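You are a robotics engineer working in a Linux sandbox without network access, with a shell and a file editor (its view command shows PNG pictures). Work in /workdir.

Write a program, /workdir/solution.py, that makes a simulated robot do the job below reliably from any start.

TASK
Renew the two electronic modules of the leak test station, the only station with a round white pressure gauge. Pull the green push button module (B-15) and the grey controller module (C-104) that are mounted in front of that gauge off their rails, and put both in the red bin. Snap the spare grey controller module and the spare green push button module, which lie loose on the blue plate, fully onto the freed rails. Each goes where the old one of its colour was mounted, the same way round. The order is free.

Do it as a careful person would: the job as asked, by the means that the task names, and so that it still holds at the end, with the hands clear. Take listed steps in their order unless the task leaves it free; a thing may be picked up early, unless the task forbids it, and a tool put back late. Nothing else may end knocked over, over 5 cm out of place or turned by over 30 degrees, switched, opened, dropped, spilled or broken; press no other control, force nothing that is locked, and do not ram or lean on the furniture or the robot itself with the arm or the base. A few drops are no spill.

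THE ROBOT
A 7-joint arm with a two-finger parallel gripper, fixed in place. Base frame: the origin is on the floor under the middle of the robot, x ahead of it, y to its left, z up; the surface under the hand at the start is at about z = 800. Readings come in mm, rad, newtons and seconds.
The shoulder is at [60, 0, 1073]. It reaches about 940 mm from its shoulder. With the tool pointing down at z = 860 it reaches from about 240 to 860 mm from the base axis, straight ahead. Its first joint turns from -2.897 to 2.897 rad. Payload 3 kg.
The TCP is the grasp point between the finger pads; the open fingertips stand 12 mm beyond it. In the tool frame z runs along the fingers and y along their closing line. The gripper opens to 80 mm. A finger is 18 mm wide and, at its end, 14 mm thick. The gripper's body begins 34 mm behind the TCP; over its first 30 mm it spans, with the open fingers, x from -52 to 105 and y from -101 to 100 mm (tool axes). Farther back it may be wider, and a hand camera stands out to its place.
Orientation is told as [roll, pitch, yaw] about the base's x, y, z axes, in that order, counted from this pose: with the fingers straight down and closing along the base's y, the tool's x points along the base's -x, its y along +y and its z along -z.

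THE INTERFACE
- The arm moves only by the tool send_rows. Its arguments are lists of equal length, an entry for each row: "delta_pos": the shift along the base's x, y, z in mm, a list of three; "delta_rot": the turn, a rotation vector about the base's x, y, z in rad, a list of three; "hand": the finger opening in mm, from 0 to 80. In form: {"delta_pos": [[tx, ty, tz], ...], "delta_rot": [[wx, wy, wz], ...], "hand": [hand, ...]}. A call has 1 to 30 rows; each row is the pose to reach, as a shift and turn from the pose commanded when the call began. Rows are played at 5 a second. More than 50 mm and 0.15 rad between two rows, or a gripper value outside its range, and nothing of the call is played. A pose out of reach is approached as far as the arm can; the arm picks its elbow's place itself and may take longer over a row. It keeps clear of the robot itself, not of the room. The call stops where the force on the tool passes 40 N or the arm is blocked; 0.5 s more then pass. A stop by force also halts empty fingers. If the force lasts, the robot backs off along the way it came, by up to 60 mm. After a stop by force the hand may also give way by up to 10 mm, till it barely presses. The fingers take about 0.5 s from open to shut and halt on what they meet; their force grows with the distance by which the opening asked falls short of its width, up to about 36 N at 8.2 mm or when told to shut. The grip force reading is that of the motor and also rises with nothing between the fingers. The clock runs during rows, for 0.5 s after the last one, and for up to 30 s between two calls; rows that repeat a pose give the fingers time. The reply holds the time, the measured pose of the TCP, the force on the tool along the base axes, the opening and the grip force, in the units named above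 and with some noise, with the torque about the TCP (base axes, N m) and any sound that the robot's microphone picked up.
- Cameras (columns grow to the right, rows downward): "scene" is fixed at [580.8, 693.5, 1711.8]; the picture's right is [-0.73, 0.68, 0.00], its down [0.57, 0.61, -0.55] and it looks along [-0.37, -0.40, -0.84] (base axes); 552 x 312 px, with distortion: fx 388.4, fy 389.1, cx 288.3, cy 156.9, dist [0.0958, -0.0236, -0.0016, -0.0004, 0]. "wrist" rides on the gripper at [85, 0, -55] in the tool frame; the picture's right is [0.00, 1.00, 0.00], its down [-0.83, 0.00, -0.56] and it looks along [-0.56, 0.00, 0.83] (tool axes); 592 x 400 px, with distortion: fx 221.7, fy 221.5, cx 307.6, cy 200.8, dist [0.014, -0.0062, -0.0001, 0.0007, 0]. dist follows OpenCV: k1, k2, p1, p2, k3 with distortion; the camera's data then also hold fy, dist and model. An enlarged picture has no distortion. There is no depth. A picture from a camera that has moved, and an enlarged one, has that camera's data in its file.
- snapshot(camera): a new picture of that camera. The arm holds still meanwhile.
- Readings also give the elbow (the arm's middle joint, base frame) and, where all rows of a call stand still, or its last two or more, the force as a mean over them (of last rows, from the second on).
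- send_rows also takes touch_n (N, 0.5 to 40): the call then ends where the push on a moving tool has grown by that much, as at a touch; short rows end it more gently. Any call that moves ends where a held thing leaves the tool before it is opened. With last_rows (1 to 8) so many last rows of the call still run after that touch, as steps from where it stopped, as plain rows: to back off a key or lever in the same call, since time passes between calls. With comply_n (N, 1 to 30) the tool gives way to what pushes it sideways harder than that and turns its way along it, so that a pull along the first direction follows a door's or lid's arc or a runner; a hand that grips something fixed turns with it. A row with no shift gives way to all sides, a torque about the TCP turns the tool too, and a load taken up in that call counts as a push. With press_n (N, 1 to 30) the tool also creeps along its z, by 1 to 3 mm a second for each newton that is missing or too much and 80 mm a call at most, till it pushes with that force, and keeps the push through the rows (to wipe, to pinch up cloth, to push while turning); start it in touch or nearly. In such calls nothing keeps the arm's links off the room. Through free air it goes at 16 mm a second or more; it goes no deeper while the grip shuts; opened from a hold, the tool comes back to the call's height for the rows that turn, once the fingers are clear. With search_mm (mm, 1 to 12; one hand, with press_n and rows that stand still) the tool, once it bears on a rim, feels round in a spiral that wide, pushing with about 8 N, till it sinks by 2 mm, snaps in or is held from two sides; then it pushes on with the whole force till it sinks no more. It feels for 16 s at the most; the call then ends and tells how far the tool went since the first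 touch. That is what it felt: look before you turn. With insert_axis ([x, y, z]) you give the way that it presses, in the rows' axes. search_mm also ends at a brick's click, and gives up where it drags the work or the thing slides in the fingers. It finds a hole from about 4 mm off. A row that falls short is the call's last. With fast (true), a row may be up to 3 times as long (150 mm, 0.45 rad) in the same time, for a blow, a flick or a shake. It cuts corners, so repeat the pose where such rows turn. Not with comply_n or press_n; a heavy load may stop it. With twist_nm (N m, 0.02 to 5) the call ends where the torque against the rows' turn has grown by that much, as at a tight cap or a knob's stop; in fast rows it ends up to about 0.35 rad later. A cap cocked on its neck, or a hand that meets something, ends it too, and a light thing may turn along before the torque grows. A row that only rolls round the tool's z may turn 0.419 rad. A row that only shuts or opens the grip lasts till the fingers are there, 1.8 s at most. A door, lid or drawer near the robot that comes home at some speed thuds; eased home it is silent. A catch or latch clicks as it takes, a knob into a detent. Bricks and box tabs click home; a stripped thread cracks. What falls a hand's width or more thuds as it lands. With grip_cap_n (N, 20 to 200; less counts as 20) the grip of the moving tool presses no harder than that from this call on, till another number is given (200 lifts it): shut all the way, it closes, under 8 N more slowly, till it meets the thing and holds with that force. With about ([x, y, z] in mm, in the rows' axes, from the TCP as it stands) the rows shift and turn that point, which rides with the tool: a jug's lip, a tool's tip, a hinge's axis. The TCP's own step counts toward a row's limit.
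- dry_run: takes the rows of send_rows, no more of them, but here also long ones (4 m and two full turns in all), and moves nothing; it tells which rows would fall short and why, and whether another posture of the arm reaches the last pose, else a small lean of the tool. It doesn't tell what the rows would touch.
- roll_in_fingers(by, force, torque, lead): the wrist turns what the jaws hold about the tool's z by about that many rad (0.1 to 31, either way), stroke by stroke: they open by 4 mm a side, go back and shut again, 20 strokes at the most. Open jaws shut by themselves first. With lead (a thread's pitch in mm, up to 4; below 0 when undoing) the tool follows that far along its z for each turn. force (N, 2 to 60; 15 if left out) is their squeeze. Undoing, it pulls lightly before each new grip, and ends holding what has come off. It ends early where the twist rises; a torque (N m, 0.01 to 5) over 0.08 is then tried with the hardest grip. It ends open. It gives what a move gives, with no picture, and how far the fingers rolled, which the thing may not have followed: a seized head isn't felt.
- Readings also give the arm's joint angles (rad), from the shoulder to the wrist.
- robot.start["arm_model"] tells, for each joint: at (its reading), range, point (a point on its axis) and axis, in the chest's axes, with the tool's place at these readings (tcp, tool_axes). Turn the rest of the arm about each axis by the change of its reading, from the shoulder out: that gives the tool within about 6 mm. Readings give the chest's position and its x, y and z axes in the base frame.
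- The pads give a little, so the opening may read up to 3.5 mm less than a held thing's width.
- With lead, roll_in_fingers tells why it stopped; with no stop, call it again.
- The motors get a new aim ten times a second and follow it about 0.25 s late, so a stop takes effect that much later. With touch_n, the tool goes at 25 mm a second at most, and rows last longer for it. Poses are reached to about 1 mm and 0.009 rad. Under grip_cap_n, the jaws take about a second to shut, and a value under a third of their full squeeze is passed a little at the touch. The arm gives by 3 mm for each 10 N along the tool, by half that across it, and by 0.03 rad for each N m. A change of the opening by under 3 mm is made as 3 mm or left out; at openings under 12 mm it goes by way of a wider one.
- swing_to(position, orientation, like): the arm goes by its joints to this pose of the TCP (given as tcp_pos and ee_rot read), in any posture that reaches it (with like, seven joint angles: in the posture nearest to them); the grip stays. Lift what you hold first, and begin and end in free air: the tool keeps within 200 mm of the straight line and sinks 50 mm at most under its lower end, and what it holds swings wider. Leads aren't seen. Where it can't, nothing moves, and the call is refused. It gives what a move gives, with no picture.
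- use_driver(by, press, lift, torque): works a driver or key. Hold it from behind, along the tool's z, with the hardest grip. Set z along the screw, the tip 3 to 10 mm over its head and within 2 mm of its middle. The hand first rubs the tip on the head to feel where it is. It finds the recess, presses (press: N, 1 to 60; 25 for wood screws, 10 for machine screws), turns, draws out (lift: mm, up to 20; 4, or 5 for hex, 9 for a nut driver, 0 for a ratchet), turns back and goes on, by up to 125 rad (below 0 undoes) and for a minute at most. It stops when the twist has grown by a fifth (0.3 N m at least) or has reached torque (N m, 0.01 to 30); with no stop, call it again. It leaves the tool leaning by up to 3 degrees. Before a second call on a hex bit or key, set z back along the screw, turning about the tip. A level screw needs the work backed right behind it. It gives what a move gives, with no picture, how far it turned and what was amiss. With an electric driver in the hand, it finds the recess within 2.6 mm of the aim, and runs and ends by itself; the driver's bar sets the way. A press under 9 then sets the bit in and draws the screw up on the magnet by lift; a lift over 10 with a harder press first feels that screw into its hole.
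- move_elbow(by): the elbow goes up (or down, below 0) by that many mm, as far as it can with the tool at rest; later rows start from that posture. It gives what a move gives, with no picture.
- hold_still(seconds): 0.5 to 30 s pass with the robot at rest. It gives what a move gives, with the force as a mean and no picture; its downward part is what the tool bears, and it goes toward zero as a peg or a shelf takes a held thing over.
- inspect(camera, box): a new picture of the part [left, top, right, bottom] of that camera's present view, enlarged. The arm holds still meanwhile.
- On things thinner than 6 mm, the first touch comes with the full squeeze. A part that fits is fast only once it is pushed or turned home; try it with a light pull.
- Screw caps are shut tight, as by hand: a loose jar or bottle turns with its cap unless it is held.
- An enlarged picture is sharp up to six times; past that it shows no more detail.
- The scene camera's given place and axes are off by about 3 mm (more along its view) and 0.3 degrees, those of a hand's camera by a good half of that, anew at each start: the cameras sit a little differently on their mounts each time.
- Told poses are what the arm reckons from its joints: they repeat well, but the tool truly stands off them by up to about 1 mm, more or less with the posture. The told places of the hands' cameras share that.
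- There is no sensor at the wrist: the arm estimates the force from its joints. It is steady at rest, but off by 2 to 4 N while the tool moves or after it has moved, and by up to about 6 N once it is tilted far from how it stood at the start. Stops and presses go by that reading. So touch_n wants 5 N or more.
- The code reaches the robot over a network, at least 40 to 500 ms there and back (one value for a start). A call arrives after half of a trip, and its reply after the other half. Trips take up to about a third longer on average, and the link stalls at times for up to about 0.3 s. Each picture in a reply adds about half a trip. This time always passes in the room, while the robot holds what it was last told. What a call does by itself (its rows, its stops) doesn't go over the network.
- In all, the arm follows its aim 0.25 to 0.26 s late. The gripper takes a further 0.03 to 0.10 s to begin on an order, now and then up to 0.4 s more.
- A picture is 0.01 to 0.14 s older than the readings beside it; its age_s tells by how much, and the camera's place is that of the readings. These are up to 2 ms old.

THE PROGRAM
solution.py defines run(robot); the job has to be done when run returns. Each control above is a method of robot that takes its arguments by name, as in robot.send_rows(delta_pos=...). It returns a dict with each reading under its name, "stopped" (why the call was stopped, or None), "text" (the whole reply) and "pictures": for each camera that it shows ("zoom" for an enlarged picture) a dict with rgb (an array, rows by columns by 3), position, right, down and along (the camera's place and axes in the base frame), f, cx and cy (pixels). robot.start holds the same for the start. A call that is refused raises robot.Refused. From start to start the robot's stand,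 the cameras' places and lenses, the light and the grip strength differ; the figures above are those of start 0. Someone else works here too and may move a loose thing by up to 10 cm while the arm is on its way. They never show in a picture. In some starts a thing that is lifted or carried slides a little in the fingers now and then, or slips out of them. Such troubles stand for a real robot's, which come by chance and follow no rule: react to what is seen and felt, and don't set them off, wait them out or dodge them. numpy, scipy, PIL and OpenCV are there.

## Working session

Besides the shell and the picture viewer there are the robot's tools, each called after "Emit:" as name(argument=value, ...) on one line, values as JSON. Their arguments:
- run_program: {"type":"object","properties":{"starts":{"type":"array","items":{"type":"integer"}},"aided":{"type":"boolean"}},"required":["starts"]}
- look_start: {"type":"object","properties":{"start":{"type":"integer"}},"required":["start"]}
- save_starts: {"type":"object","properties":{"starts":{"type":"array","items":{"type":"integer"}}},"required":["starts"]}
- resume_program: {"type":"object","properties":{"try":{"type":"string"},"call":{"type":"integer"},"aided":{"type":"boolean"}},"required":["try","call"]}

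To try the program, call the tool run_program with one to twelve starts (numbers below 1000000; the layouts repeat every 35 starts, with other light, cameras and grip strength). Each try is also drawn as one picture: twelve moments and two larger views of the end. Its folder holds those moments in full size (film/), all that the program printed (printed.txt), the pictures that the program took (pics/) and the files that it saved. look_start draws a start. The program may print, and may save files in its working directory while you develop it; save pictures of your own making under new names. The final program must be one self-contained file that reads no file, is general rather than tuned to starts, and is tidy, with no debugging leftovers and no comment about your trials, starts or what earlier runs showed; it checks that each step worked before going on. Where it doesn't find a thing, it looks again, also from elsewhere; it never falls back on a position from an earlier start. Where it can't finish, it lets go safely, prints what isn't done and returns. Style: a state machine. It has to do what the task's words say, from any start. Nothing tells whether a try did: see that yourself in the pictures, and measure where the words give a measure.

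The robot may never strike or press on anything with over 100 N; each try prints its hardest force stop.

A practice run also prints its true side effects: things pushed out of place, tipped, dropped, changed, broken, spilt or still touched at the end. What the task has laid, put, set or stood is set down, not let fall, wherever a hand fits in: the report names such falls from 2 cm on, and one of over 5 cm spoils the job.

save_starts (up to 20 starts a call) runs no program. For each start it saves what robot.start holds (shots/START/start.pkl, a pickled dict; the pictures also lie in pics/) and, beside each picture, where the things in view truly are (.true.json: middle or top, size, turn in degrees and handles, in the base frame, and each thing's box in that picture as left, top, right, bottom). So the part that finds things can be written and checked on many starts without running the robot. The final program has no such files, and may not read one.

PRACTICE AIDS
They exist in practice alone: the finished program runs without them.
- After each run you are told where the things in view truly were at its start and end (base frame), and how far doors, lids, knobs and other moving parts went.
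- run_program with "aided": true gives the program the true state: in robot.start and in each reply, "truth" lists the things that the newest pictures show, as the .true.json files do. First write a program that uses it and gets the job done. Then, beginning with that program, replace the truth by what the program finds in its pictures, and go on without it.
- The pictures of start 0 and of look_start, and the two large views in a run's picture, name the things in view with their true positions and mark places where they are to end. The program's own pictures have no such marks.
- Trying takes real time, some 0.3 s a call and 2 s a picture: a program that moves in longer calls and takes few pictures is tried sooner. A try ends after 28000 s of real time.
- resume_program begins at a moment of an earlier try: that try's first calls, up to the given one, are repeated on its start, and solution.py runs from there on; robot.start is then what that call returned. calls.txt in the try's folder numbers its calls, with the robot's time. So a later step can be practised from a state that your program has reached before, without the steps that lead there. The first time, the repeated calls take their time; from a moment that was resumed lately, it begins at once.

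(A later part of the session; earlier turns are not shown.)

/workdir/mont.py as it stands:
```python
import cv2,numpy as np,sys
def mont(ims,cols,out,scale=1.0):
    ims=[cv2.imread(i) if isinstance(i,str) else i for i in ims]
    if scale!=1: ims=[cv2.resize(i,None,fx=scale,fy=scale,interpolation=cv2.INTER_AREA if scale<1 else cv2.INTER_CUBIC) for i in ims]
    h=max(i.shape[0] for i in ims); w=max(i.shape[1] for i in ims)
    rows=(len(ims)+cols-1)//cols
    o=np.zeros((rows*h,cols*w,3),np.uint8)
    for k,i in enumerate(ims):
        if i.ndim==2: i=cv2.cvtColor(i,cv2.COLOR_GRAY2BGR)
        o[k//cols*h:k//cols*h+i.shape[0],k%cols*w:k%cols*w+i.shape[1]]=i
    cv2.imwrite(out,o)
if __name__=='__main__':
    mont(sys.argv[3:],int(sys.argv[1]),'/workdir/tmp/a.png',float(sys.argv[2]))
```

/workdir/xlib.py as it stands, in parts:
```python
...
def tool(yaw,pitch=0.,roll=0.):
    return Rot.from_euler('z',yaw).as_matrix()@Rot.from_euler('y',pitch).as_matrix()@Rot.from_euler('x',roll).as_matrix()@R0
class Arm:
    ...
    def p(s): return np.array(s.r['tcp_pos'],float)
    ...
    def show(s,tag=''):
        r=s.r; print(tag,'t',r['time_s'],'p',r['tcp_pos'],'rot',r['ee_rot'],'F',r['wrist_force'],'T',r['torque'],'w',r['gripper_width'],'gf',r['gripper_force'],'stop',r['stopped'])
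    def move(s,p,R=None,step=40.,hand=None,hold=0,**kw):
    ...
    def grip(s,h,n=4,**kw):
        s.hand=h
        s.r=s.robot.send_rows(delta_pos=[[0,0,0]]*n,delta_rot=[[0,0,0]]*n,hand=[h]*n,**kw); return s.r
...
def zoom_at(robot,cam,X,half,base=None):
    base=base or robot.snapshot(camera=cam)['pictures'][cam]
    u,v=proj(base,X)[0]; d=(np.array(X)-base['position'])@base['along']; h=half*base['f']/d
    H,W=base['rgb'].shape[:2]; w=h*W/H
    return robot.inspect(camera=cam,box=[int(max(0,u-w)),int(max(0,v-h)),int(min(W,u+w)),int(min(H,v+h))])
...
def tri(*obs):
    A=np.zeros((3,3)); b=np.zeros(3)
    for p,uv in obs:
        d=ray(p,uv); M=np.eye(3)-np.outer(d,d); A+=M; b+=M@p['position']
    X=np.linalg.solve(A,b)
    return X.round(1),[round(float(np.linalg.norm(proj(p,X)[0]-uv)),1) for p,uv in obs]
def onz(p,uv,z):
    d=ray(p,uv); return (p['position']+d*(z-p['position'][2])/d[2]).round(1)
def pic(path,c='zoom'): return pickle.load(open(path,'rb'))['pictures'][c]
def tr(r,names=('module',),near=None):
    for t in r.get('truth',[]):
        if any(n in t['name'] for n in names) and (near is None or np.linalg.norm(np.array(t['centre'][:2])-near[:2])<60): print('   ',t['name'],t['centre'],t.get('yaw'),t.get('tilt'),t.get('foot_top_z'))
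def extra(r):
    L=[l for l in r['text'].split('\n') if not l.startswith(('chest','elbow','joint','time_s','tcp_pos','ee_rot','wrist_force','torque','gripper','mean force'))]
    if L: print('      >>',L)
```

Emit:
run_program(starts=[2], aided=true)

```text
start 2: the program ran to its end; ended at 30 s after 24 calls; force stops 0; side effects: none; picture: runs/009_start2/film.png
truly, at the start (base frame, mm): push button module middle [692.0, 108.0, 901.0], turned -90.0 degrees; reject bin middle [425.0, -180.0, 862.0], turned 180.0 degrees; leak test controller rail middle [673.0, 200.0, 878.0], turned -90.0 degrees; controller module middle [667.0, 200.0, 917.0], turned -90.0 degrees; spare run switch middle [446.0, 165.0, 887.0], turned to 0.0 degrees (shut 0.0, open 70.0); controller module middle [447.0, 180.0, 841.0], turned -90.0 degrees; spare start button middle [441.0, 63.0, 843.0], slid to -0.0 (shut 0.0, open 3.0); spare stop button middle [441.0, 40.0, 843.0], slid to -0.0 (shut 0.0, open 3.0); leak test data plug middle [628.0, 248.0, 917.0], turned -90.0 degrees; leak test run switch middle [666.0, 185.0, 963.0], turned to 70.0 degrees (shut 0.0, open 70.0); push button module middle [450.0, 40.0, 825.0], turned -90.0 degrees; leak test data cable middle [589.0, 234.0, 847.0]; leak test start button middle [683.0, 131.0, 920.0], slid to -0.0 (shut 0.0, open 3.0); leak test stop button middle [683.0, 108.0, 920.0], slid to -0.0 (shut 0.0, open 3.0)
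truly, at the end (base frame, mm): push button module middle [692.0, 108.0, 901.0], turned -90.0 degrees; reject bin middle [425.0, -180.0, 862.0], turned 180.0 degrees; leak test controller rail middle [673.0, 200.0, 878.0], turned -90.0 degrees; controller module middle [667.0, 200.0, 917.0], turned -90.0 degrees; leak test run switch middle [666.0, 185.0, 963.0], turned to 70.0 degrees (shut 0.0, open 70.0); leak test stop button middle [683.0, 108.0, 920.0], slid to -0.0 (shut 0.0, open 3.0); leak test start button middle [683.0, 131.0, 920.0], slid to -0.0 (shut 0.0, open 3.0); pressure knob middle [885.0, 204.0, 1080.0], turned to 225.0 degrees (shut 0.0, open 270.0); leak test data plug middle [628.0, 248.0, 917.0], turned -90.0 degrees; gauging data plug middle [668.0, -58.0, 917.0], turned -90.0 degrees; valve lead middle [813.0, 109.0, 939.0]; gauging run switch middle [706.0, -121.0, 963.0], turned to 70.0 degrees (shut 0.0, open 70.0); test ram middle [885.0, 18.0, 1006.0], slid to -0.0 (shut 0.0, open 36.0); switch lead middle [886.0, 54.0, 993.0]; spare run switch middle [446.0, 165.0, 887.0], turned to 0.0 degrees (shut 0.0, open 70.0); controller module middle [707.0, -106.0, 917.0], turned -90.0 degrees
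truly, parts that move: spare run switch turns from 0 (shut) to 70 (open) degrees: 0 at the start, 0 to 0 on the way, 0 at the end; spare start button slides from 0 (shut) to 3 (open) mm: -0 at the start, -0 to -0 on the way, -0 at the end; spare stop button slides from 0 (shut) to 3 (open) mm: -0 at the start, -0 to -0 on the way, -0 at the end; leak test run switch turns from 0 (shut) to 70 (open) degrees: 70 at the start, 70 to 70 on the way, 70 at the end; leak test start button slides from 0 (shut) to 3 (open) mm: -0 at the start, -0 to -0 on the way, -0 at the end; leak test stop button slides from 0 (shut) to 3 (open) mm: -0 at the start, -0 to -0 on the way, -0 at the end; gauging run switch turns from 0 (shut) to 70 (open) degrees: 70 at the start, 70 to 70 on the way, 70 at the end; gauging start button slides from 0 (shut) to 3 (open) mm: -0 at the start, -0 to -0 on the way, -0 at the end
[ 464.413 -180.    1156.751]
[ 406.57204793   25.86914801 1034.91764781]
[ 332.84402831 -180.         1091.81385437]
[ 549.96384207  100.         1234.000286  ]
[ 588.22631644  252.91430424 1234.25786191]
[ 608.07631614  100.         1210.90775344]
```

```bash
cd /workdir/runs/009_start2; python3 ../../mont.py 3 1 c0_zoom.png c1_zoom.png c2_zoom.png c3_zoom.png c4_zoom.png c5_wrist.png
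```

```text
(no output)
```

View /workdir/tmp/a.png

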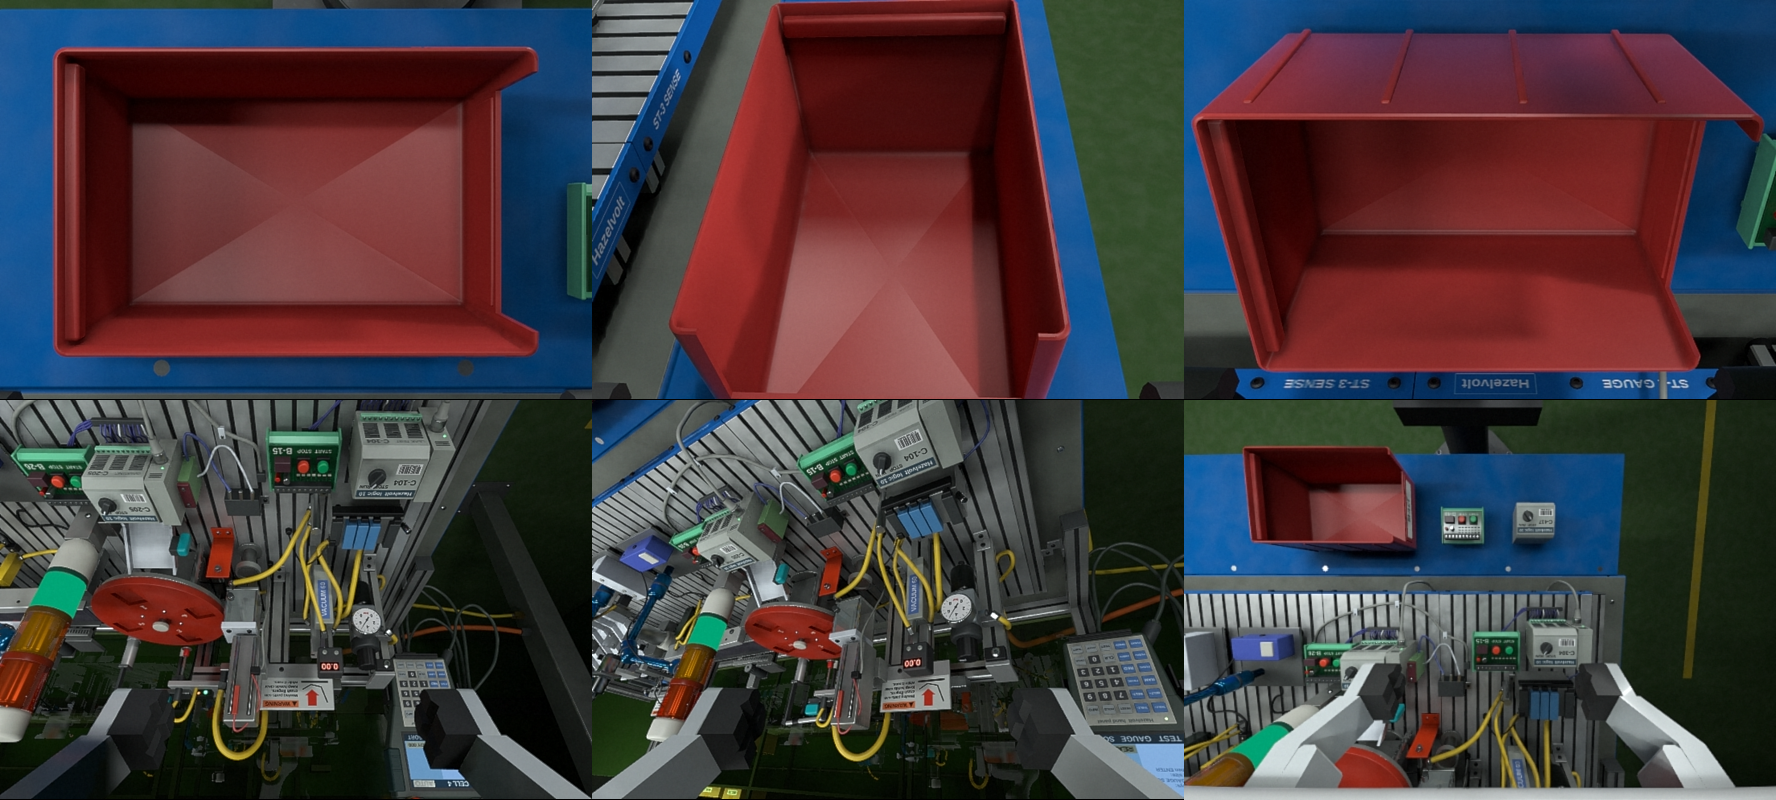

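```bash
cd /workdir/runs/009_start2; python3 - <<'EOF'
import sys; sys.path.insert(0,'/workdir')
from xlib import *
c=[pic(f'c{i}.pkl') for i in range(5)]+[pic('c5.pkl','wrist')]
for uv in [(54,200),(300,47),(300,355),(538,62),(538,340),(538,73),(538,331),(60,200),(300,52),(300,351)]: print('rim',uv,onz(c[0],uv,925)-[425,-180,0])
for uv in [(131,200),(463,200),(300,99),(300,303)]: print('floor',uv,onz(c[0],uv,804)-[425,-180,0])
print('front wall top',tri((c[0],(501,91)),(c[2],(520,122))), tri((c[0],(501,312)),(c[2],(487,283))))
print('ledge',tri((c[0],(79,67)),(c[2],(34,124))),tri((c[0],(79,338)),(c[2],(97,340)),(c[1],(192,14))))
print('floor corner',tri((c[0],(131,303)),(c[2],(138,233)),(c[1],(218,152))))
print('rim corner',tri((c[0],(538,331)),(c[2],(515,355)),(c[1],(104,330))))
print('gauge',tri((c[3],(367,221)),(c[4],(365,208))))
print('gauge l/r',tri((c[3],(353,221)),(c[4],(350,204))))
print('tower top',tri((c[3],(9,332)),(c[4],(72,331))))
print('sign',tri((c[3],(333,310)),(c[4],(358,308))))
print('red disc',tri((c[3],(160,227)),(c[4],(195,253))))
print('hose top',tri((c[3],(240,356)),(c[4],(298,358))))
for uv in [(400,54),(400,175)]: print('plate',onz(c[5],uv,800))
for uv in [(300,191),(300,195)]: print('table',onz(c[5],uv,874))
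print(onz(c[5],(438,54),800),onz(c[5],(435,175),800))
print('black box',onz(c[5],(268,285),900),onz(c[5],(256,275),900),onz(c[5],(282,292),900))
EOF
```

```text
rim (54, 200) [  -1.1 -118.5  925. ]
rim (300, 47) [-75.    1.1 925. ]
rim (300, 355) [7.42e+01 8.00e-01 9.25e+02]
rim (538, 62) [-67.4 116.3 925. ]
rim (538, 340) [ 67.1 116.  925. ]
rim (538, 73) [-62.1 116.2 925. ]
rim (538, 331) [ 62.8 116.  925. ]
rim (60, 200) [  -1.1 -115.6  925. ]
rim (300, 52) [-72.6   1.1 925. ]
rim (300, 351) [7.23e+01 8.00e-01 9.25e+02]
floor (131, 200) [  -1.5 -111.5  804. ]
floor (463, 200) [ -1.1 109.4 804. ]
floor (300, 99) [-68.5   1.2 804. ]
floor (300, 303) [ 67.2   0.9 804. ]
front wall top (array([367. , -74.5, 895. ]), [3.6, 4.1]) (array([488.3, -63.6, 865.2]), [0.7, 0.7])
ledge (array([ 357.5, -289.9,  917.8]), [2.7, 3.3]) (array([ 491.4, -289.8,  916.8]), [2.6, 9.2, 7.3])
floor corner (array([ 493. , -291.4,  804.3]), [1.5, 1.0, 1.0])
rim corner (array([488.6, -64. , 924.3]), [1.4, 0.7, 2.1])
gauge (array([ 851.3,  201.4, 1035. ]), [0.3, 0.3])
gauge l/r (array([ 848.9,  181.9, 1031.3]), [3.4, 3.7])
tower top (array([ 746.6, -152.7, 1200.2]), [3.4, 2.3])
sign (array([ 948.2,  156.2, 1137.2]), [0.6, 0.6])
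red disc (array([ 858.2,  -96.9, 1049.2]), [4.0, 3.4])
hose top (array([1.0707e+03, 6.0000e-01, 1.1893e+03]), [0.6, 0.5])
plate [295.8 292.9 800. ]
plate [549.6 304.1 800. ]
table [581.7  83.9 874. ]
table [589.4  83.9 874. ]
[296.3 372.6 800. ] [549.7 381.3 800. ]
black box [757.2  24.4 900. ] [737.8   2.2 900. ] [770.9  50.5 900. ]
```

```bash
cd /workdir; cat > solution.py <<'EOF'
import sys; sys.path.insert(0,'/workdir')
from xlib import *
UP=np.array([0,0,1.])
def Rz(a): return Rot.from_euler('z',a).as_matrix()
def run(robot):
    a=Arm(robot); cnt=[0]
    def shot(tag,X=None,half=60):
        r=robot.snapshot(camera='wrist'); r['pose']=(a.p,a.R,a.r['gripper_width']); cnt[0]+=1
        pickle.dump(r,open(f'{cnt[0]:02d}_{tag}.pkl','wb'))
        if X is not None:
            z=zoom_at(robot,'wrist',X,half,r['pictures']['wrist']); z['pose']=r['pose']; z['truth']=r['truth']; pickle.dump(z,open(f'{cnt[0]:02d}_{tag}_z.pkl','wb'))
        return r['truth']
    def find(T,name,near,rad=150):
        c=[t for t in T if t['name']==name and np.linalg.norm(np.array(t['centre'])-near)<rad]
        return min(c,key=lambda t:np.linalg.norm(np.array(t['centre'])-near)) if c else None
    def mv(p,R=None,**kw):
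        a.move(p,R,**kw)
        s=[l for l in a.r['text'].split('\n') if l.startswith('heard')]
        if (a.r['stopped'] and 'as was asked' not in a.r['stopped']) or s: print('   !',np.round(p),a.r['time_s'],a.r['tcp_pos'],a.r['gripper_width'],a.r['stopped'],s)
    def turn(p,yaw0,yaw1):
        p0=a.p; n=int(np.ceil(abs(yaw1-yaw0)/2.0))
        for i in range(max(n,1)): f=(i+1)/max(n,1); mv(p0+(p-p0)*f,tool(yaw0+(yaw1-yaw0)*f))
    b=[t for t in robot.start['truth'] if t['name']=='reject bin'][0]
    th=np.radians(b['yaw'])-np.pi; th=(th+np.pi)%(2*np.pi)-np.pi
    B=np.array(b['centre'][:2]+[0.]); Q=Rz(th)
    W=lambda x,y,z: B+Q@[x-425,y+180,z]
    mv([a.p[0],a.p[1],1220]); mv(W(480,60,1220),tool(th),hold=1); T=shot('survey',W(750,100,950),220)
    names={'B':'push button module','C':'controller module'}
    cur=th
    for k,old,spare,off,gz in (('B',W(692,108,901),W(450,40,825),np.array([0,-8.,-1]),24),('C',W(667,200,917),W(447,180,841),np.array([2.5,0,25.]),66)):
        nm=names[k]; g=old+Q@off; R=tool(th+np.pi/2)
        turn(g*[1,1,0]+UP*1080,cur,th+np.pi/2); mv(g+UP*90,R,hold=2); shot(k+'_old_hover',old,60)
        mv(g+UP*25,R,hold=1); mv(g,R,step=5,touch_n=7); a.grip(0,5); a.show(k+' grip'); shot(k+'_old_held',old,65)
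        seat=a.p; Rs=a.R
        mv(g+UP*14,R,step=2); mv(g+UP*75,R,step=20); a.show('lifted')
        mv(g+UP*75+Q@[-200,0,0],R); T=shot(k+'_carry'); tr({'truth':T},near=a.p); a.show('carried')
        b=find(T,'reject bin',W(425,-180,862)) or b
        Bb=np.array(b['centre'][:2]+[0.]); tb=(np.radians(b['yaw']))%(2*np.pi)-np.pi; Qb=Rz(tb); print('bin',b['centre'],b['yaw'])
        if k=='B': P=Bb+Qb@[-17,40,0]; Rb=tool(tb,pitch=np.radians(22)); zt=845
        else: P=Bb+Qb@[-5,-40,0]; Rb=tool(tb,roll=np.radians(-15)); zt=876
        mv(P+UP*(945+gz+15),Rb,hold=1); T=shot(k+'_overbin'); tr({'truth':T},('module','bin'),near=a.p)
        mv(P+UP*(zt+25),Rb,step=15,hold=1); mv(P+UP*(zt-12),Rb,step=4,touch_n=6); a.show('bin touch')
        T=shot(k+'_inbin'); tr({'truth':T},near=a.p)
        a.grip(80,4); extra(a.r); mv(P+UP*(zt+30),Rb,step=8); mv(P+UP*1000,Rb); mv(P+UP*1060,tool(tb)); T=shot(k+'_binned'); tr({'truth':T},('module','bin'),near=a.p)
        for it in range(4):
            s=find(T,nm,spare,130)
            if s is None: s={'centre':spare,'yaw':np.degrees(th)-90}
            spare=np.array(s['centre']); ys=np.radians(s['yaw'])+np.pi/2; gs=spare+Rz(ys)@off; Rg=tool(ys+np.pi/2)
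            mv(gs*[1,1,0]+UP*max(gs[2]+90,970),Rg,hold=2); T=shot(k+'_spare_hover',spare,60)
            s=find(T,nm,spare,130); print('spare',s and (s['centre'],s['yaw']))
            if s and np.linalg.norm(s['centre']-spare)<2: break
        mv(gs+UP*25,Rg,hold=1); T=shot(k+'_spare_low'); tr({'truth':T},near=a.p); mv(gs,Rg,step=5,touch_n=7); a.grip(0,5); a.show('spare grip')
        mv(gs+UP*30,Rg,step=10); shot(k+'_spare_held',spare+UP*30,65); mv(gs*[1,1,0]+UP*(g[2]+75),Rg,step=20)
        mv(g+UP*75+Q@[-200,0,0],R); mv(g+UP*75,R); mv(seat+UP*12,Rs,step=15,hold=1);mv(seat+UP*9,Rs,hold=1); T=shot(k+'_mount',old+UP*9,65); tr({'truth':T},near=a.p); a.show('over rail')
        if a.r['gripper_width']<50: print('LOST'); a.grip(80); mv(g+UP*150,R); return
        done=False
        for du,dv in [(0,0),(1,0),(-1,0),(0,1),(0,-1),(1,1),(-1,1),(1,-1),(-1,-1),(2,0),(-2,0),(3,0),(-3,0),(4,0),(-4,0)]:
            o=Q@[dv,du,0]*1.2
            mv(seat+o+UP*9,Rs,hold=1); mv(seat+o+UP*7.5,Rs,hold=1); mv(seat+o-UP*4,Rs,step=2,touch_n=9); p1=Q.T@(a.p-seat)
            mv(a.p-UP*11,step=1.5,hold=2); print('  peck',du,dv,p1.round(1),(Q.T@(a.p-seat)).round(1),a.r['wrist_force'])
            if a.p[2]-seat[2]<1.5: done=True; break
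        mv(a.p,hold=1); a.grip(80,4); mv(g+UP*90,R,step=15); T=shot(k+'_done',old,60); tr({'truth':T},near=a.p); print(k,'done',done)
        mv(g*[1,1,0]+UP*1080,R); cur=th+np.pi/2
EOF
```

```text
(no output)
```

Emit:
run_program(starts=[2], aided=true)

```text
start 2: the program ran to its end; ended at 143 s after 104 calls; force stops 0; side effects: none; picture: runs/010_start2/film.png
truly, at the start (base frame, mm): push button module middle [692.0, 108.0, 901.0], turned -90.0 degrees; reject bin middle [425.0, -180.0, 862.0], turned 180.0 degrees; leak test controller rail middle [673.0, 200.0, 878.0], turned -90.0 degrees; controller module middle [667.0, 200.0, 917.0], turned -90.0 degrees; spare run switch middle [446.0, 165.0, 887.0], turned to 0.0 degrees (shut 0.0, open 70.0); controller module middle [447.0, 180.0, 841.0], turned -90.0 degrees; spare start button middle [441.0, 63.0, 843.0], slid to -0.0 (shut 0.0, open 3.0); spare stop button middle [441.0, 40.0, 843.0], slid to -0.0 (shut 0.0, open 3.0); leak test data plug middle [628.0, 248.0, 917.0], turned -90.0 degrees; leak test run switch middle [666.0, 185.0, 963.0], turned to 70.0 degrees (shut 0.0, open 70.0); push button module middle [450.0, 40.0, 825.0], turned -90.0 degrees; leak test data cable middle [589.0, 234.0, 847.0]; leak test start button middle [683.0, 131.0, 920.0], slid to -0.0 (shut 0.0, open 3.0); leak test stop button middle [683.0, 108.0, 920.0], slid to -0.0 (shut 0.0, open 3.0)
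truly, at the end (base frame, mm): push button module middle [413.0, -140.0, 829.0], turned -179.0 degrees; reject bin middle [425.0, -180.0, 862.0], turned 180.0 degrees; leak test controller rail middle [673.0, 200.0, 878.0], turned -90.0 degrees; controller module middle [420.0, -234.0, 845.0], turned 180.0 degrees; spare run switch middle [665.0, 185.0, 963.0], turned to 0.0 degrees (shut 0.0, open 70.0); controller module middle [667.0, 200.0, 917.0], turned -90.0 degrees; spare start button middle [683.0, 131.0, 920.0], slid to -0.0 (shut 0.0, open 3.0); leak test data plug middle [628.0, 248.0, 917.0], turned -90.0 degrees; spare stop button middle [683.0, 108.0, 919.0], slid to -0.0 (shut 0.0, open 3.0); push button module middle [692.0, 108.0, 901.0], turned -90.0 degrees; valve lead middle [813.0, 109.0, 939.0]; leak test data cable middle [589.0, 234.0, 847.0]; gauging data plug middle [668.0, -58.0, 917.0], turned -90.0 degrees; gauging data cable middle [596.0, -45.0, 855.0]; gauging run switch middle [706.0, -121.0, 963.0], turned to 70.0 degrees (shut 0.0, open 70.0); controller module middle [707.0, -106.0, 917.0], turned -90.0 degrees
truly, parts that move: spare run switch turns from 0 (shut) to 70 (open) degrees: 0 at the start, 0 to 0 on the way, 0 at the end; spare start button slides from 0 (shut) to 3 (open) mm: -0 at the start, -0 to -0 on the way, -0 at the end; spare stop button slides from 0 (shut) to 3 (open) mm: -0 at the start, -0 to -0 on the way, -0 at the end; leak test run switch turns from 0 (shut) to 70 (open) degrees: 70 at the start, 70 to 70 on the way, 70 at the end; leak test start button slides from 0 (shut) to 3 (open) mm: -0 at the start, -0 to -0 on the way, -0 at the end; leak test stop button slides from 0 (shut) to 3 (open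) mm: -0 at the start, -0 to -0 on the way, -0 at the end; gauging run switch turns from 0 (shut) to 70 (open) degrees: 70 at the start, 70 to 70 on the way, 70 at the end; pressure knob turns from 0 (shut) to 270 (open) degrees: 225 at the start, 225 to 225 on the way, 225 at the end
[450.0, 40.0, 825.0] -90.0 0 [800.0, 849.0]
spare grip t 48.1 p [449.2, 31.7, 824.0] rot [0.002, 0.005, 1.569] F [0.6, 1.0, 0.9] T [0.13, 0.03, 0.02] w 70.8 gf 30.9 stop None
    push button module [691.0, 108.0, 909.0] -90.0 0 [885.0, 934.0]
over rail t 59.1 p [690.9, 100.3, 908.7] rot [0.002, 0.007, 1.571] F [1.7, 0.2, -0.9] T [0.24, 0.26, 0.11] w 70.8 gf 30.9 stop None
   ! [691. 100. 894.] 66.7 [691.5, 100.4, 900.1] 70.8 None ['heard: snap']
  peck 0 0 [-0.3  0.2  4.9] [0.1 0.3 0.4] [-3.4, 0.4, 13.3]
    push button module [692.0, 108.0, 901.0] -90.0 0 [876.0, 926.0]
B done True
C grip t 83.2 p [670.0, 199.9, 942.3] rot [-0.007, -0.002, 1.569] F [0.9, -0.2, -0.4] T [0.34, 0.08, 0.21] w 63.8 gf 31.0 stop None
   ! [670. 200. 956.] 86.1 [669.4, 200.5, 954.9] 63.8 None ['heard: pop']
lifted t 87.6 p [669.9, 199.3, 1018.4] rot [0.003, -0.002, 1.576] F [0.8, -0.2, -4.6] T [0.21, 0.27, -0.04] w 63.8 gf 31.0 stop None
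    controller module [466.0, 201.0, 991.0] -90.0 0 [950.0, 1032.0]
    controller module [447.0, 180.0, 841.0] -90.0 0 [800.0, 881.0]
carried t 89.6 p [468.4, 200.1, 1016.8] rot [-0.005, -0.002, 1.567] F [1.9, 0.7, -0.7] T [0.05, 0.14, 0.19] w 63.8 gf 30.8 stop None
bin [425.0, -180.0, 862.0] 180.0
    reject bin [425.0, -180.0, 862.0] 180.0 0 [800.0, 925.0]
    controller module [420.0, -224.0, 1001.0] -180.0 15 [952.0, 1049.0]
bin touch t 99.3 p [420.1, -219.4, 873.6] rot [-0.26, -0.002, -0.007] F [1.6, -1.1, -2.0] T [0.26, 0.15, 0.05] w 63.8 gf 31.0 stop stopped in row 9: the force on the tool changed by as much as was asked; the commanded pose now lies on the row's line, as far along as the tool got
    controller module [421.0, -223.0, 849.0] 180.0 15 [800.0, 897.0]
    reject bin [425.0, -180.0, 862.0] 180.0 0 [800.0, 925.0]
    controller module [420.0, -234.0, 845.0] 180.0 0 [804.0, 885.0]
spare ([447.0, 180.0, 841.0], -90.0)
    controller module [447.0, 180.0, 841.0] -90.0 0 [800.0, 881.0]
spare grip t 116.4 p [449.9, 180.5, 865.3] rot [0.002, 0.001, 1.572] F [-0.4, -0.8, 0.8] T [0.27, 0.03, -0.07] w 63.8 gf 31.1 stop None
    controller module [668.0, 200.0, 927.0] -90.0 1 [886.0, 968.0]
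over rail t 126.9 p [670.2, 200.6, 951.6] rot [-0.014, 0.0, 1.569] F [0.6, -0.6, -1.2] T [0.26, 0.08, 0.07] w 63.8 gf 31.1 stop None
   ! [669. 200. 935.] 134.6 [669.5, 200.5, 942.0] 63.8 None ['heard: snap']
  peck 0 0 [-0.7  0.1  3.9] [-0.5  0.6 -0.3] [-2.5, -1.3, 13.0]
    controller module [667.0, 200.0, 917.0] -90.0 0 [876.0, 958.0]
C done True
```

```bash
cd /workdir; cp solution.py aided_v1.py
```

```text
(no output)
```

Emit:
run_program(starts=[0,1,3,4,5,6,7,8,9,10,11,12], aided=true)

```text
start 0: the program ran to its end; ended at 128 s after 108 calls; force stops 0; side effects: none; picture: runs/011_start0/film.png
truly, at the start (base frame, mm): push button module middle [342.0, 565.0, 901.0], turned -45.0 degrees; reject bin middle [357.0, 173.0, 862.0], turned -135.0 degrees; controller module middle [259.0, 614.0, 917.0], turned -45.0 degrees; leak test run switch middle [269.0, 602.0, 963.0], turned to 70.0 degrees (shut 0.0, open 70.0); spare run switch middle [128.0, 432.0, 887.0], turned to 0.0 degrees (shut 0.0, open 70.0); leak test stop button middle [336.0, 559.0, 920.0], slid to -0.0 (shut 0.0, open 3.0); leak test start button middle [319.0, 576.0, 920.0], slid to -0.0 (shut 0.0, open 3.0); leak test data plug middle [198.0, 620.0, 917.0], turned -45.0 degrees; spare start button middle [196.0, 356.0, 843.0], slid to -0.0 (shut 0.0, open 3.0); spare stop button middle [213.0, 340.0, 843.0], slid to -0.0 (shut 0.0, open 3.0); controller module middle [118.0, 443.0, 841.0], turned -45.0 degrees; gauging data plug middle [443.0, 432.0, 917.0], turned -45.0 degrees; push button module middle [219.0, 346.0, 825.0], turned -45.0 degrees; gauging data cable middle [383.0, 389.0, 855.0]; leak test data cable middle [180.0, 582.0, 847.0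]; gauging run switch middle [514.0, 414.0, 963.0], turned to 70.0 degrees (shut 0.0, open 70.0)
truly, at the end (base frame, mm): push button module middle [322.0, 193.0, 829.0], turned -134.0 degrees; reject bin middle [357.0, 173.0, 862.0], turned -135.0 degrees; leak test controller rail middle [263.0, 618.0, 878.0], turned -45.0 degrees; controller module middle [395.0, 130.0, 845.0], turned -135.0 degrees; spare run switch middle [269.0, 602.0, 963.0], turned to 0.0 degrees (shut 0.0, open 70.0); controller module middle [259.0, 613.0, 917.0], turned -45.0 degrees; leak test data plug middle [198.0, 620.0, 917.0], turned -45.0 degrees; spare start button middle [319.0, 576.0, 920.0], slid to -0.0 (shut 0.0, open 3.0); spare stop button middle [335.0, 560.0, 920.0], slid to -0.0 (shut 0.0, open 3.0); push button module middle [341.0, 566.0, 901.0], turned -45.0 degrees; valve lead middle [427.0, 652.0, 939.0]; leak test data cable middle [180.0, 582.0, 847.0]; gauging data plug middle [443.0, 432.0, 917.0], turned -45.0 degrees; gauging data cable middle [383.0, 389.0, 855.0]; gauging run switch middle [514.0, 414.0, 963.0], turned to 70.0 degrees (shut 0.0, open 70.0); controller module middle [504.0, 426.0, 917.0], turned -45.0 degrees
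truly, parts that move: leak test run switch turns from 0 (shut) to 70 (open) degrees: 70 at the start, 70 to 70 on the way, 70 at the end; spare run switch turns from 0 (shut) to 70 (open) degrees: 0 at the start, 0 to 0 on the way, 0 at the end; leak test stop button slides from 0 (shut) to 3 (open) mm: -0 at the start, -0 to -0 on the way, -0 at the end; leak test start button slides from 0 (shut) to 3 (open) mm: -0 at the start, -0 to -0 on the way, -0 at the end; spare start button slides from 0 (shut) to 3 (open) mm: -0 at the start, -0 to -0 on the way, -0 at the end; spare stop button slides from 0 (shut) to 3 (open) mm: -0 at the start, -0 to -0 on the way, -0 at the end; gauging run switch turns from 0 (shut) to 70 (open) degrees: 70 at the start, 70 to 70 on the way, 70 at the end; pressure knob turns from 0 (shut) to 270 (open) degrees: 225 at the start, 225 to 225 on the way, 225 at the end
340.1, 824.3] rot [-0.002, 0.0, 2.355] F [-1.6, 0.1, 0.3] T [-0.12, -0.11, 0.09] w 70.6 gf 36.3 stop None
    push button module [342.0, 565.0, 910.0] -45.0 1 [885.0, 935.0]
over rail t 50.4 p [348.3, 559.1, 909.6] rot [0.009, -0.007, 2.355] F [-2.1, -0.9, -1.2] T [0.03, -0.3, -0.05] w 70.6 gf 35.5 stop None
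   ! [348. 560. 893.] 56.9 [347.5, 560.2, 900.6] 70.6 None ['heard: snap']
  peck 0 0 [-0.2  0.6  4. ] [0.1 1.2 0.3] [-4.0, -4.6, 11.9]
    push button module [341.0, 566.0, 901.0] -45.0 0 [876.0, 926.0]
B done True
C grip t 71.3 p [261.1, 614.9, 942.4] rot [0.003, 0.0, 2.354] F [-0.2, -0.5, 3.7] T [-0.19, 0.02, 0.08] w 63.8 gf 35.9 stop None
   ! [261. 615. 956.] 73.9 [260.9, 614.1, 955.0] 63.8 None ['heard: pop']
lifted t 75.2 p [261.9, 614.4, 1017.9] rot [0.004, -0.002, 2.363] F [-1.2, 0.6, -3.2] T [-0.05, -0.08, 0.04] w 63.8 gf 36.0 stop None
    controller module [117.0, 472.0, 991.0] -45.0 1 [950.0, 1032.0]
    controller module [118.0, 443.0, 841.0] -45.0 0 [800.0, 881.0]
carried t 77.2 p [119.6, 473.2, 1016.8] rot [-0.002, -0.003, 2.352] F [0.1, 0.2, -1.8] T [-0.03, 0.1, -0.03] w 63.8 gf 36.4 stop None
bin [357.0, 173.0, 862.0] -135.0
    reject bin [357.0, 173.0, 862.0] -135.0 0 [800.0, 925.0]
    controller module [385.0, 139.0, 1000.0] -135.0 16 [952.0, 1049.0]
bin touch t 85.8 p [382.7, 141.2, 874.0] rot [-0.267, -0.003, 0.789] F [-2.1, 0.8, -1.9] T [-0.03, -0.2, 0.07] w 63.8 gf 35.7 stop stopped in row 9: the force on the tool changed by as much as was asked; the commanded pose now lies on the row's line, as far along as the tool got
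    controller module [386.0, 139.0, 849.0] -135.0 16 [800.0, 898.0]
    reject bin [357.0, 173.0, 862.0] -135.0 0 [800.0, 925.0]
    controller module [395.0, 130.0, 845.0] -135.0 0 [804.0, 885.0]
spare ([118.0, 443.0, 841.0], -45.0)
    controller module [118.0, 443.0, 841.0] -45.0 0 [800.0, 881.0]
spare grip t 99.9 p [119.2, 445.5, 865.9] rot [-0.001, -0.004, 2.356] F [-1.2, 0.6, 1.1] T [-0.02, -0.09, -0.11] w 63.8 gf 36.0 stop None
    controller module [259.0, 613.0, 926.0] -45.0 0 [885.0, 967.0]
over rail t 108.9 p [260.7, 615.4, 951.6] rot [0.009, -0.002, 2.358] F [-0.9, -0.3, -1.5] T [-0.02, -0.05, -0.02] w 63.8 gf 36.4 stop None
  peck 0 0 [ 0.7 -0.   4.3] [0.5 0.5 2.2] [-3.5, -4.1, 16.9]
   ! [261. 616. 934.] 121.5 [260.9, 616.1, 941.9] 63.8 None ['heard: snap']
  peck 1 0 [0.5 0.6 2.3] [ 0.7  1.  -0.5] [-0.5, -3.8, 19.7]
    controller module [259.0, 613.0, 917.0] -45.0 0 [876.0, 958.0]
C done True

start 1: the program ran to its end; ended at 144 s after 120 calls; force stops 0; side effects: none; picture: runs/011_start1/film.png
truly, at the start (base frame, mm): leak test button rail middle [450.0, 603.0, 878.0], turned -45.0 degrees; push button module middle [448.0, 601.0, 901.0], turned -45.0 degrees; reject bin middle [463.0, 209.0, 862.0], turned -135.0 degrees; controller module middle [365.0, 649.0, 917.0], turned -45.0 degrees; spare run switch middle [234.0, 467.0, 887.0], turned to 0.0 degrees (shut 0.0, open 70.0); leak test run switch middle [375.0, 637.0, 963.0], turned to 70.0 degrees (shut 0.0, open 70.0); leak test data plug middle [304.0, 655.0, 917.0], turned -45.0 degrees; controller module middle [224.0, 479.0, 841.0], turned -45.0 degrees; leak test start button middle [426.0, 611.0, 920.0], slid to -0.0 (shut 0.0, open 3.0); leak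 test stop button middle [442.0, 595.0, 920.0], slid to -0.0 (shut 0.0, open 3.0); spare start button middle [303.0, 392.0, 843.0], slid to -0.0 (shut 0.0, open 3.0); spare stop button middle [319.0, 375.0, 843.0], slid to -0.0 (shut 0.0, open 3.0); leak test data cable middle [286.0, 617.0, 847.0]; push button module middle [325.0, 381.0, 825.0], turned -45.0 degrees
truly, at the end (base frame, mm): leak test button rail middle [450.0, 603.0, 878.0], turned -45.0 degrees; push button module middle [426.0, 229.0, 829.0], turned -135.0 degrees; reject bin middle [463.0, 209.0, 862.0], turned -135.0 degrees; leak test controller rail middle [369.0, 653.0, 878.0], turned -45.0 degrees; controller module middle [499.0, 167.0, 845.0], turned -135.0 degrees; spare run switch middle [376.0, 638.0, 963.0], turned to 0.0 degrees (shut 0.0, open 70.0); controller module middle [365.0, 649.0, 917.0], turned -45.0 degrees; leak test data plug middle [304.0, 655.0, 917.0], turned -45.0 degrees; spare start button middle [425.0, 612.0, 920.0], slid to -0.0 (shut 0.0, open 3.0); spare stop button middle [441.0, 595.0, 920.0], slid to -0.0 (shut 0.0, open 3.0); push button module middle [447.0, 602.0, 901.0], turned -45.0 degrees; pressure knob middle [517.0, 805.0, 1080.0], turned to 225.0 degrees (shut 0.0, open 270.0); valve lead middle [533.0, 687.0, 939.0]; leak test data cable middle [286.0, 617.0, 847.0]; switch lead middle [623.0, 700.0, 993.0]; gauging data plug middle [549.0, 467.0, 917.0], turned -45.0 degrees
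truly, parts that move: spare run switch turns from 0 (shut) to 70 (open) degrees: 0 at the start, 0 to 0 on the way, 0 at the end; leak test run switch turns from 0 (shut) to 70 (open) degrees: 70 at the start, 70 to 70 on the way, 70 at the end; leak test start button slides from 0 (shut) to 3 (open) mm: -0 at the start, -0 to -0 on the way, -0 at the end; leak test stop button slides from 0 (shut) to 3 (open) mm: -0 at the start, -0 to -0 on the way, -0 at the end; spare start button slides from 0 (shut) to 3 (open) mm: -0 at the start, -0 to -0 on the way, -0 at the end; spare stop button slides from 0 (shut) to 3 (open) mm: -0 at the start, -0 to -0 on the way, -0 at the end; gauging run switch turns from 0 (shut) to 70 (open) degrees: 70 at the start, 70 to 70 on the way, 70 at the end; pressure knob turns from 0 (shut) to 270 (open) degrees: 225 at the start, 225 to 225 on the way, 225 at the end
 [884.0, 934.0]
over rail t 49.5 p [453.7, 595.0, 908.3] rot [0.005, -0.007, 2.365] F [0.5, -0.7, -1.3] T [0.08, 0.11, 0.08] w 70.7 gf 22.8 stop None
  peck 0 0 [0.1 0.3 5.1] [0.1 0.2 3.3] [-5.1, -6.7, 13.8]
   ! [453. 596. 892.] 62.0 [452.5, 596.2, 900.1] 70.7 None ['heard: snap']
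  peck 1 0 [0.1 0.3 3.2] [-0.1  0.9  0.7] [-4.6, -10.1, 14.3]
    push button module [447.0, 602.0, 901.0] -45.0 0 [876.0, 926.0]
B done True
C grip t 75.8 p [367.5, 650.5, 941.9] rot [0.004, 0.0, 2.356] F [-0.5, 0.3, -0.2] T [0.04, -0.15, -0.05] w 64.0 gf 23.3 stop None
   ! [367. 651. 956.] 78.2 [367.0, 651.0, 956.3] 64.0 None ['heard: pop']
lifted t 79.7 p [366.9, 650.8, 1016.8] rot [0.004, 0.0, 2.356] F [0.3, 0.6, -2.5] T [0.1, 0.08, -0.11] w 64.0 gf 23.3 stop None
    controller module [223.0, 507.0, 993.0] -45.0 0 [952.0, 1033.0]
    controller module [224.0, 479.0, 841.0] -45.0 0 [800.0, 881.0]
carried t 81.3 p [225.3, 508.3, 1017.3] rot [0.002, 0.0, 2.356] F [0.2, 0.1, -1.7] T [0.05, 0.04, 0.01] w 64.0 gf 22.8 stop None
bin [463.0, 209.0, 862.0] -135.0
    reject bin [463.0, 209.0, 862.0] -135.0 0 [800.0, 925.0]
    controller module [491.0, 175.0, 1001.0] -135.0 15 [952.0, 1050.0]
bin touch t 89.7 p [487.9, 177.4, 873.5] rot [-0.258, 0.0, 0.787] F [0.3, 0.8, -1.1] T [-0.02, 0.05, -0.21] w 64.0 gf 22.5 stop stopped in row 9: the force on the tool changed by as much as was asked; the commanded pose now lies on the row's line, as far along as the tool got
    controller module [491.0, 175.0, 849.0] -135.0 15 [800.0, 897.0]
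    reject bin [463.0, 209.0, 862.0] -135.0 0 [800.0, 925.0]
    controller module [499.0, 167.0, 845.0] -135.0 0 [804.0, 885.0]
spare ([224.0, 479.0, 841.0], -45.0)
    controller module [224.0, 479.0, 841.0] -45.0 0 [800.0, 881.0]
spare grip t 103.8 p [226.0, 481.1, 865.7] rot [0.003, 0.004, 2.352] F [0.5, 0.3, -0.8] T [-0.04, 0.22, -0.04] w 64.0 gf 22.8 stop None
    controller module [366.0, 648.0, 926.0] -45.0 0 [885.0, 967.0]
over rail t 112.5 p [367.8, 650.5, 951.2] rot [0.0, -0.004, 2.356] F [0.9, 0.1, -2.0] T [0.03, 0.17, -0.07] w 64.0 gf 23.1 stop None
  peck 0 0 [-0.1  0.4  4.3] [-0.   0.4  3. ] [-2.5, -3.8, 13.5]
  peck 1 0 [0.2 0.6 3. ] [0.1 1.  2.2] [0.0, -4.1, 15.9]
  peck -1 0 [-0.2  0.1  2.4] [-0.1  0.3  2.4] [-1.3, -4.8, 16.0]
   ! [368. 652. 933.] 137.4 [367.5, 651.7, 942.0] 64.0 None ['heard: snap']
  peck 0 1 [1.2 0.4 2.4] [0.8 0.8 0.1] [-5.2, -8.7, 14.5]
    controller module [365.0, 649.0, 917.0] -45.0 1 [876.0, 958.0]
C done True

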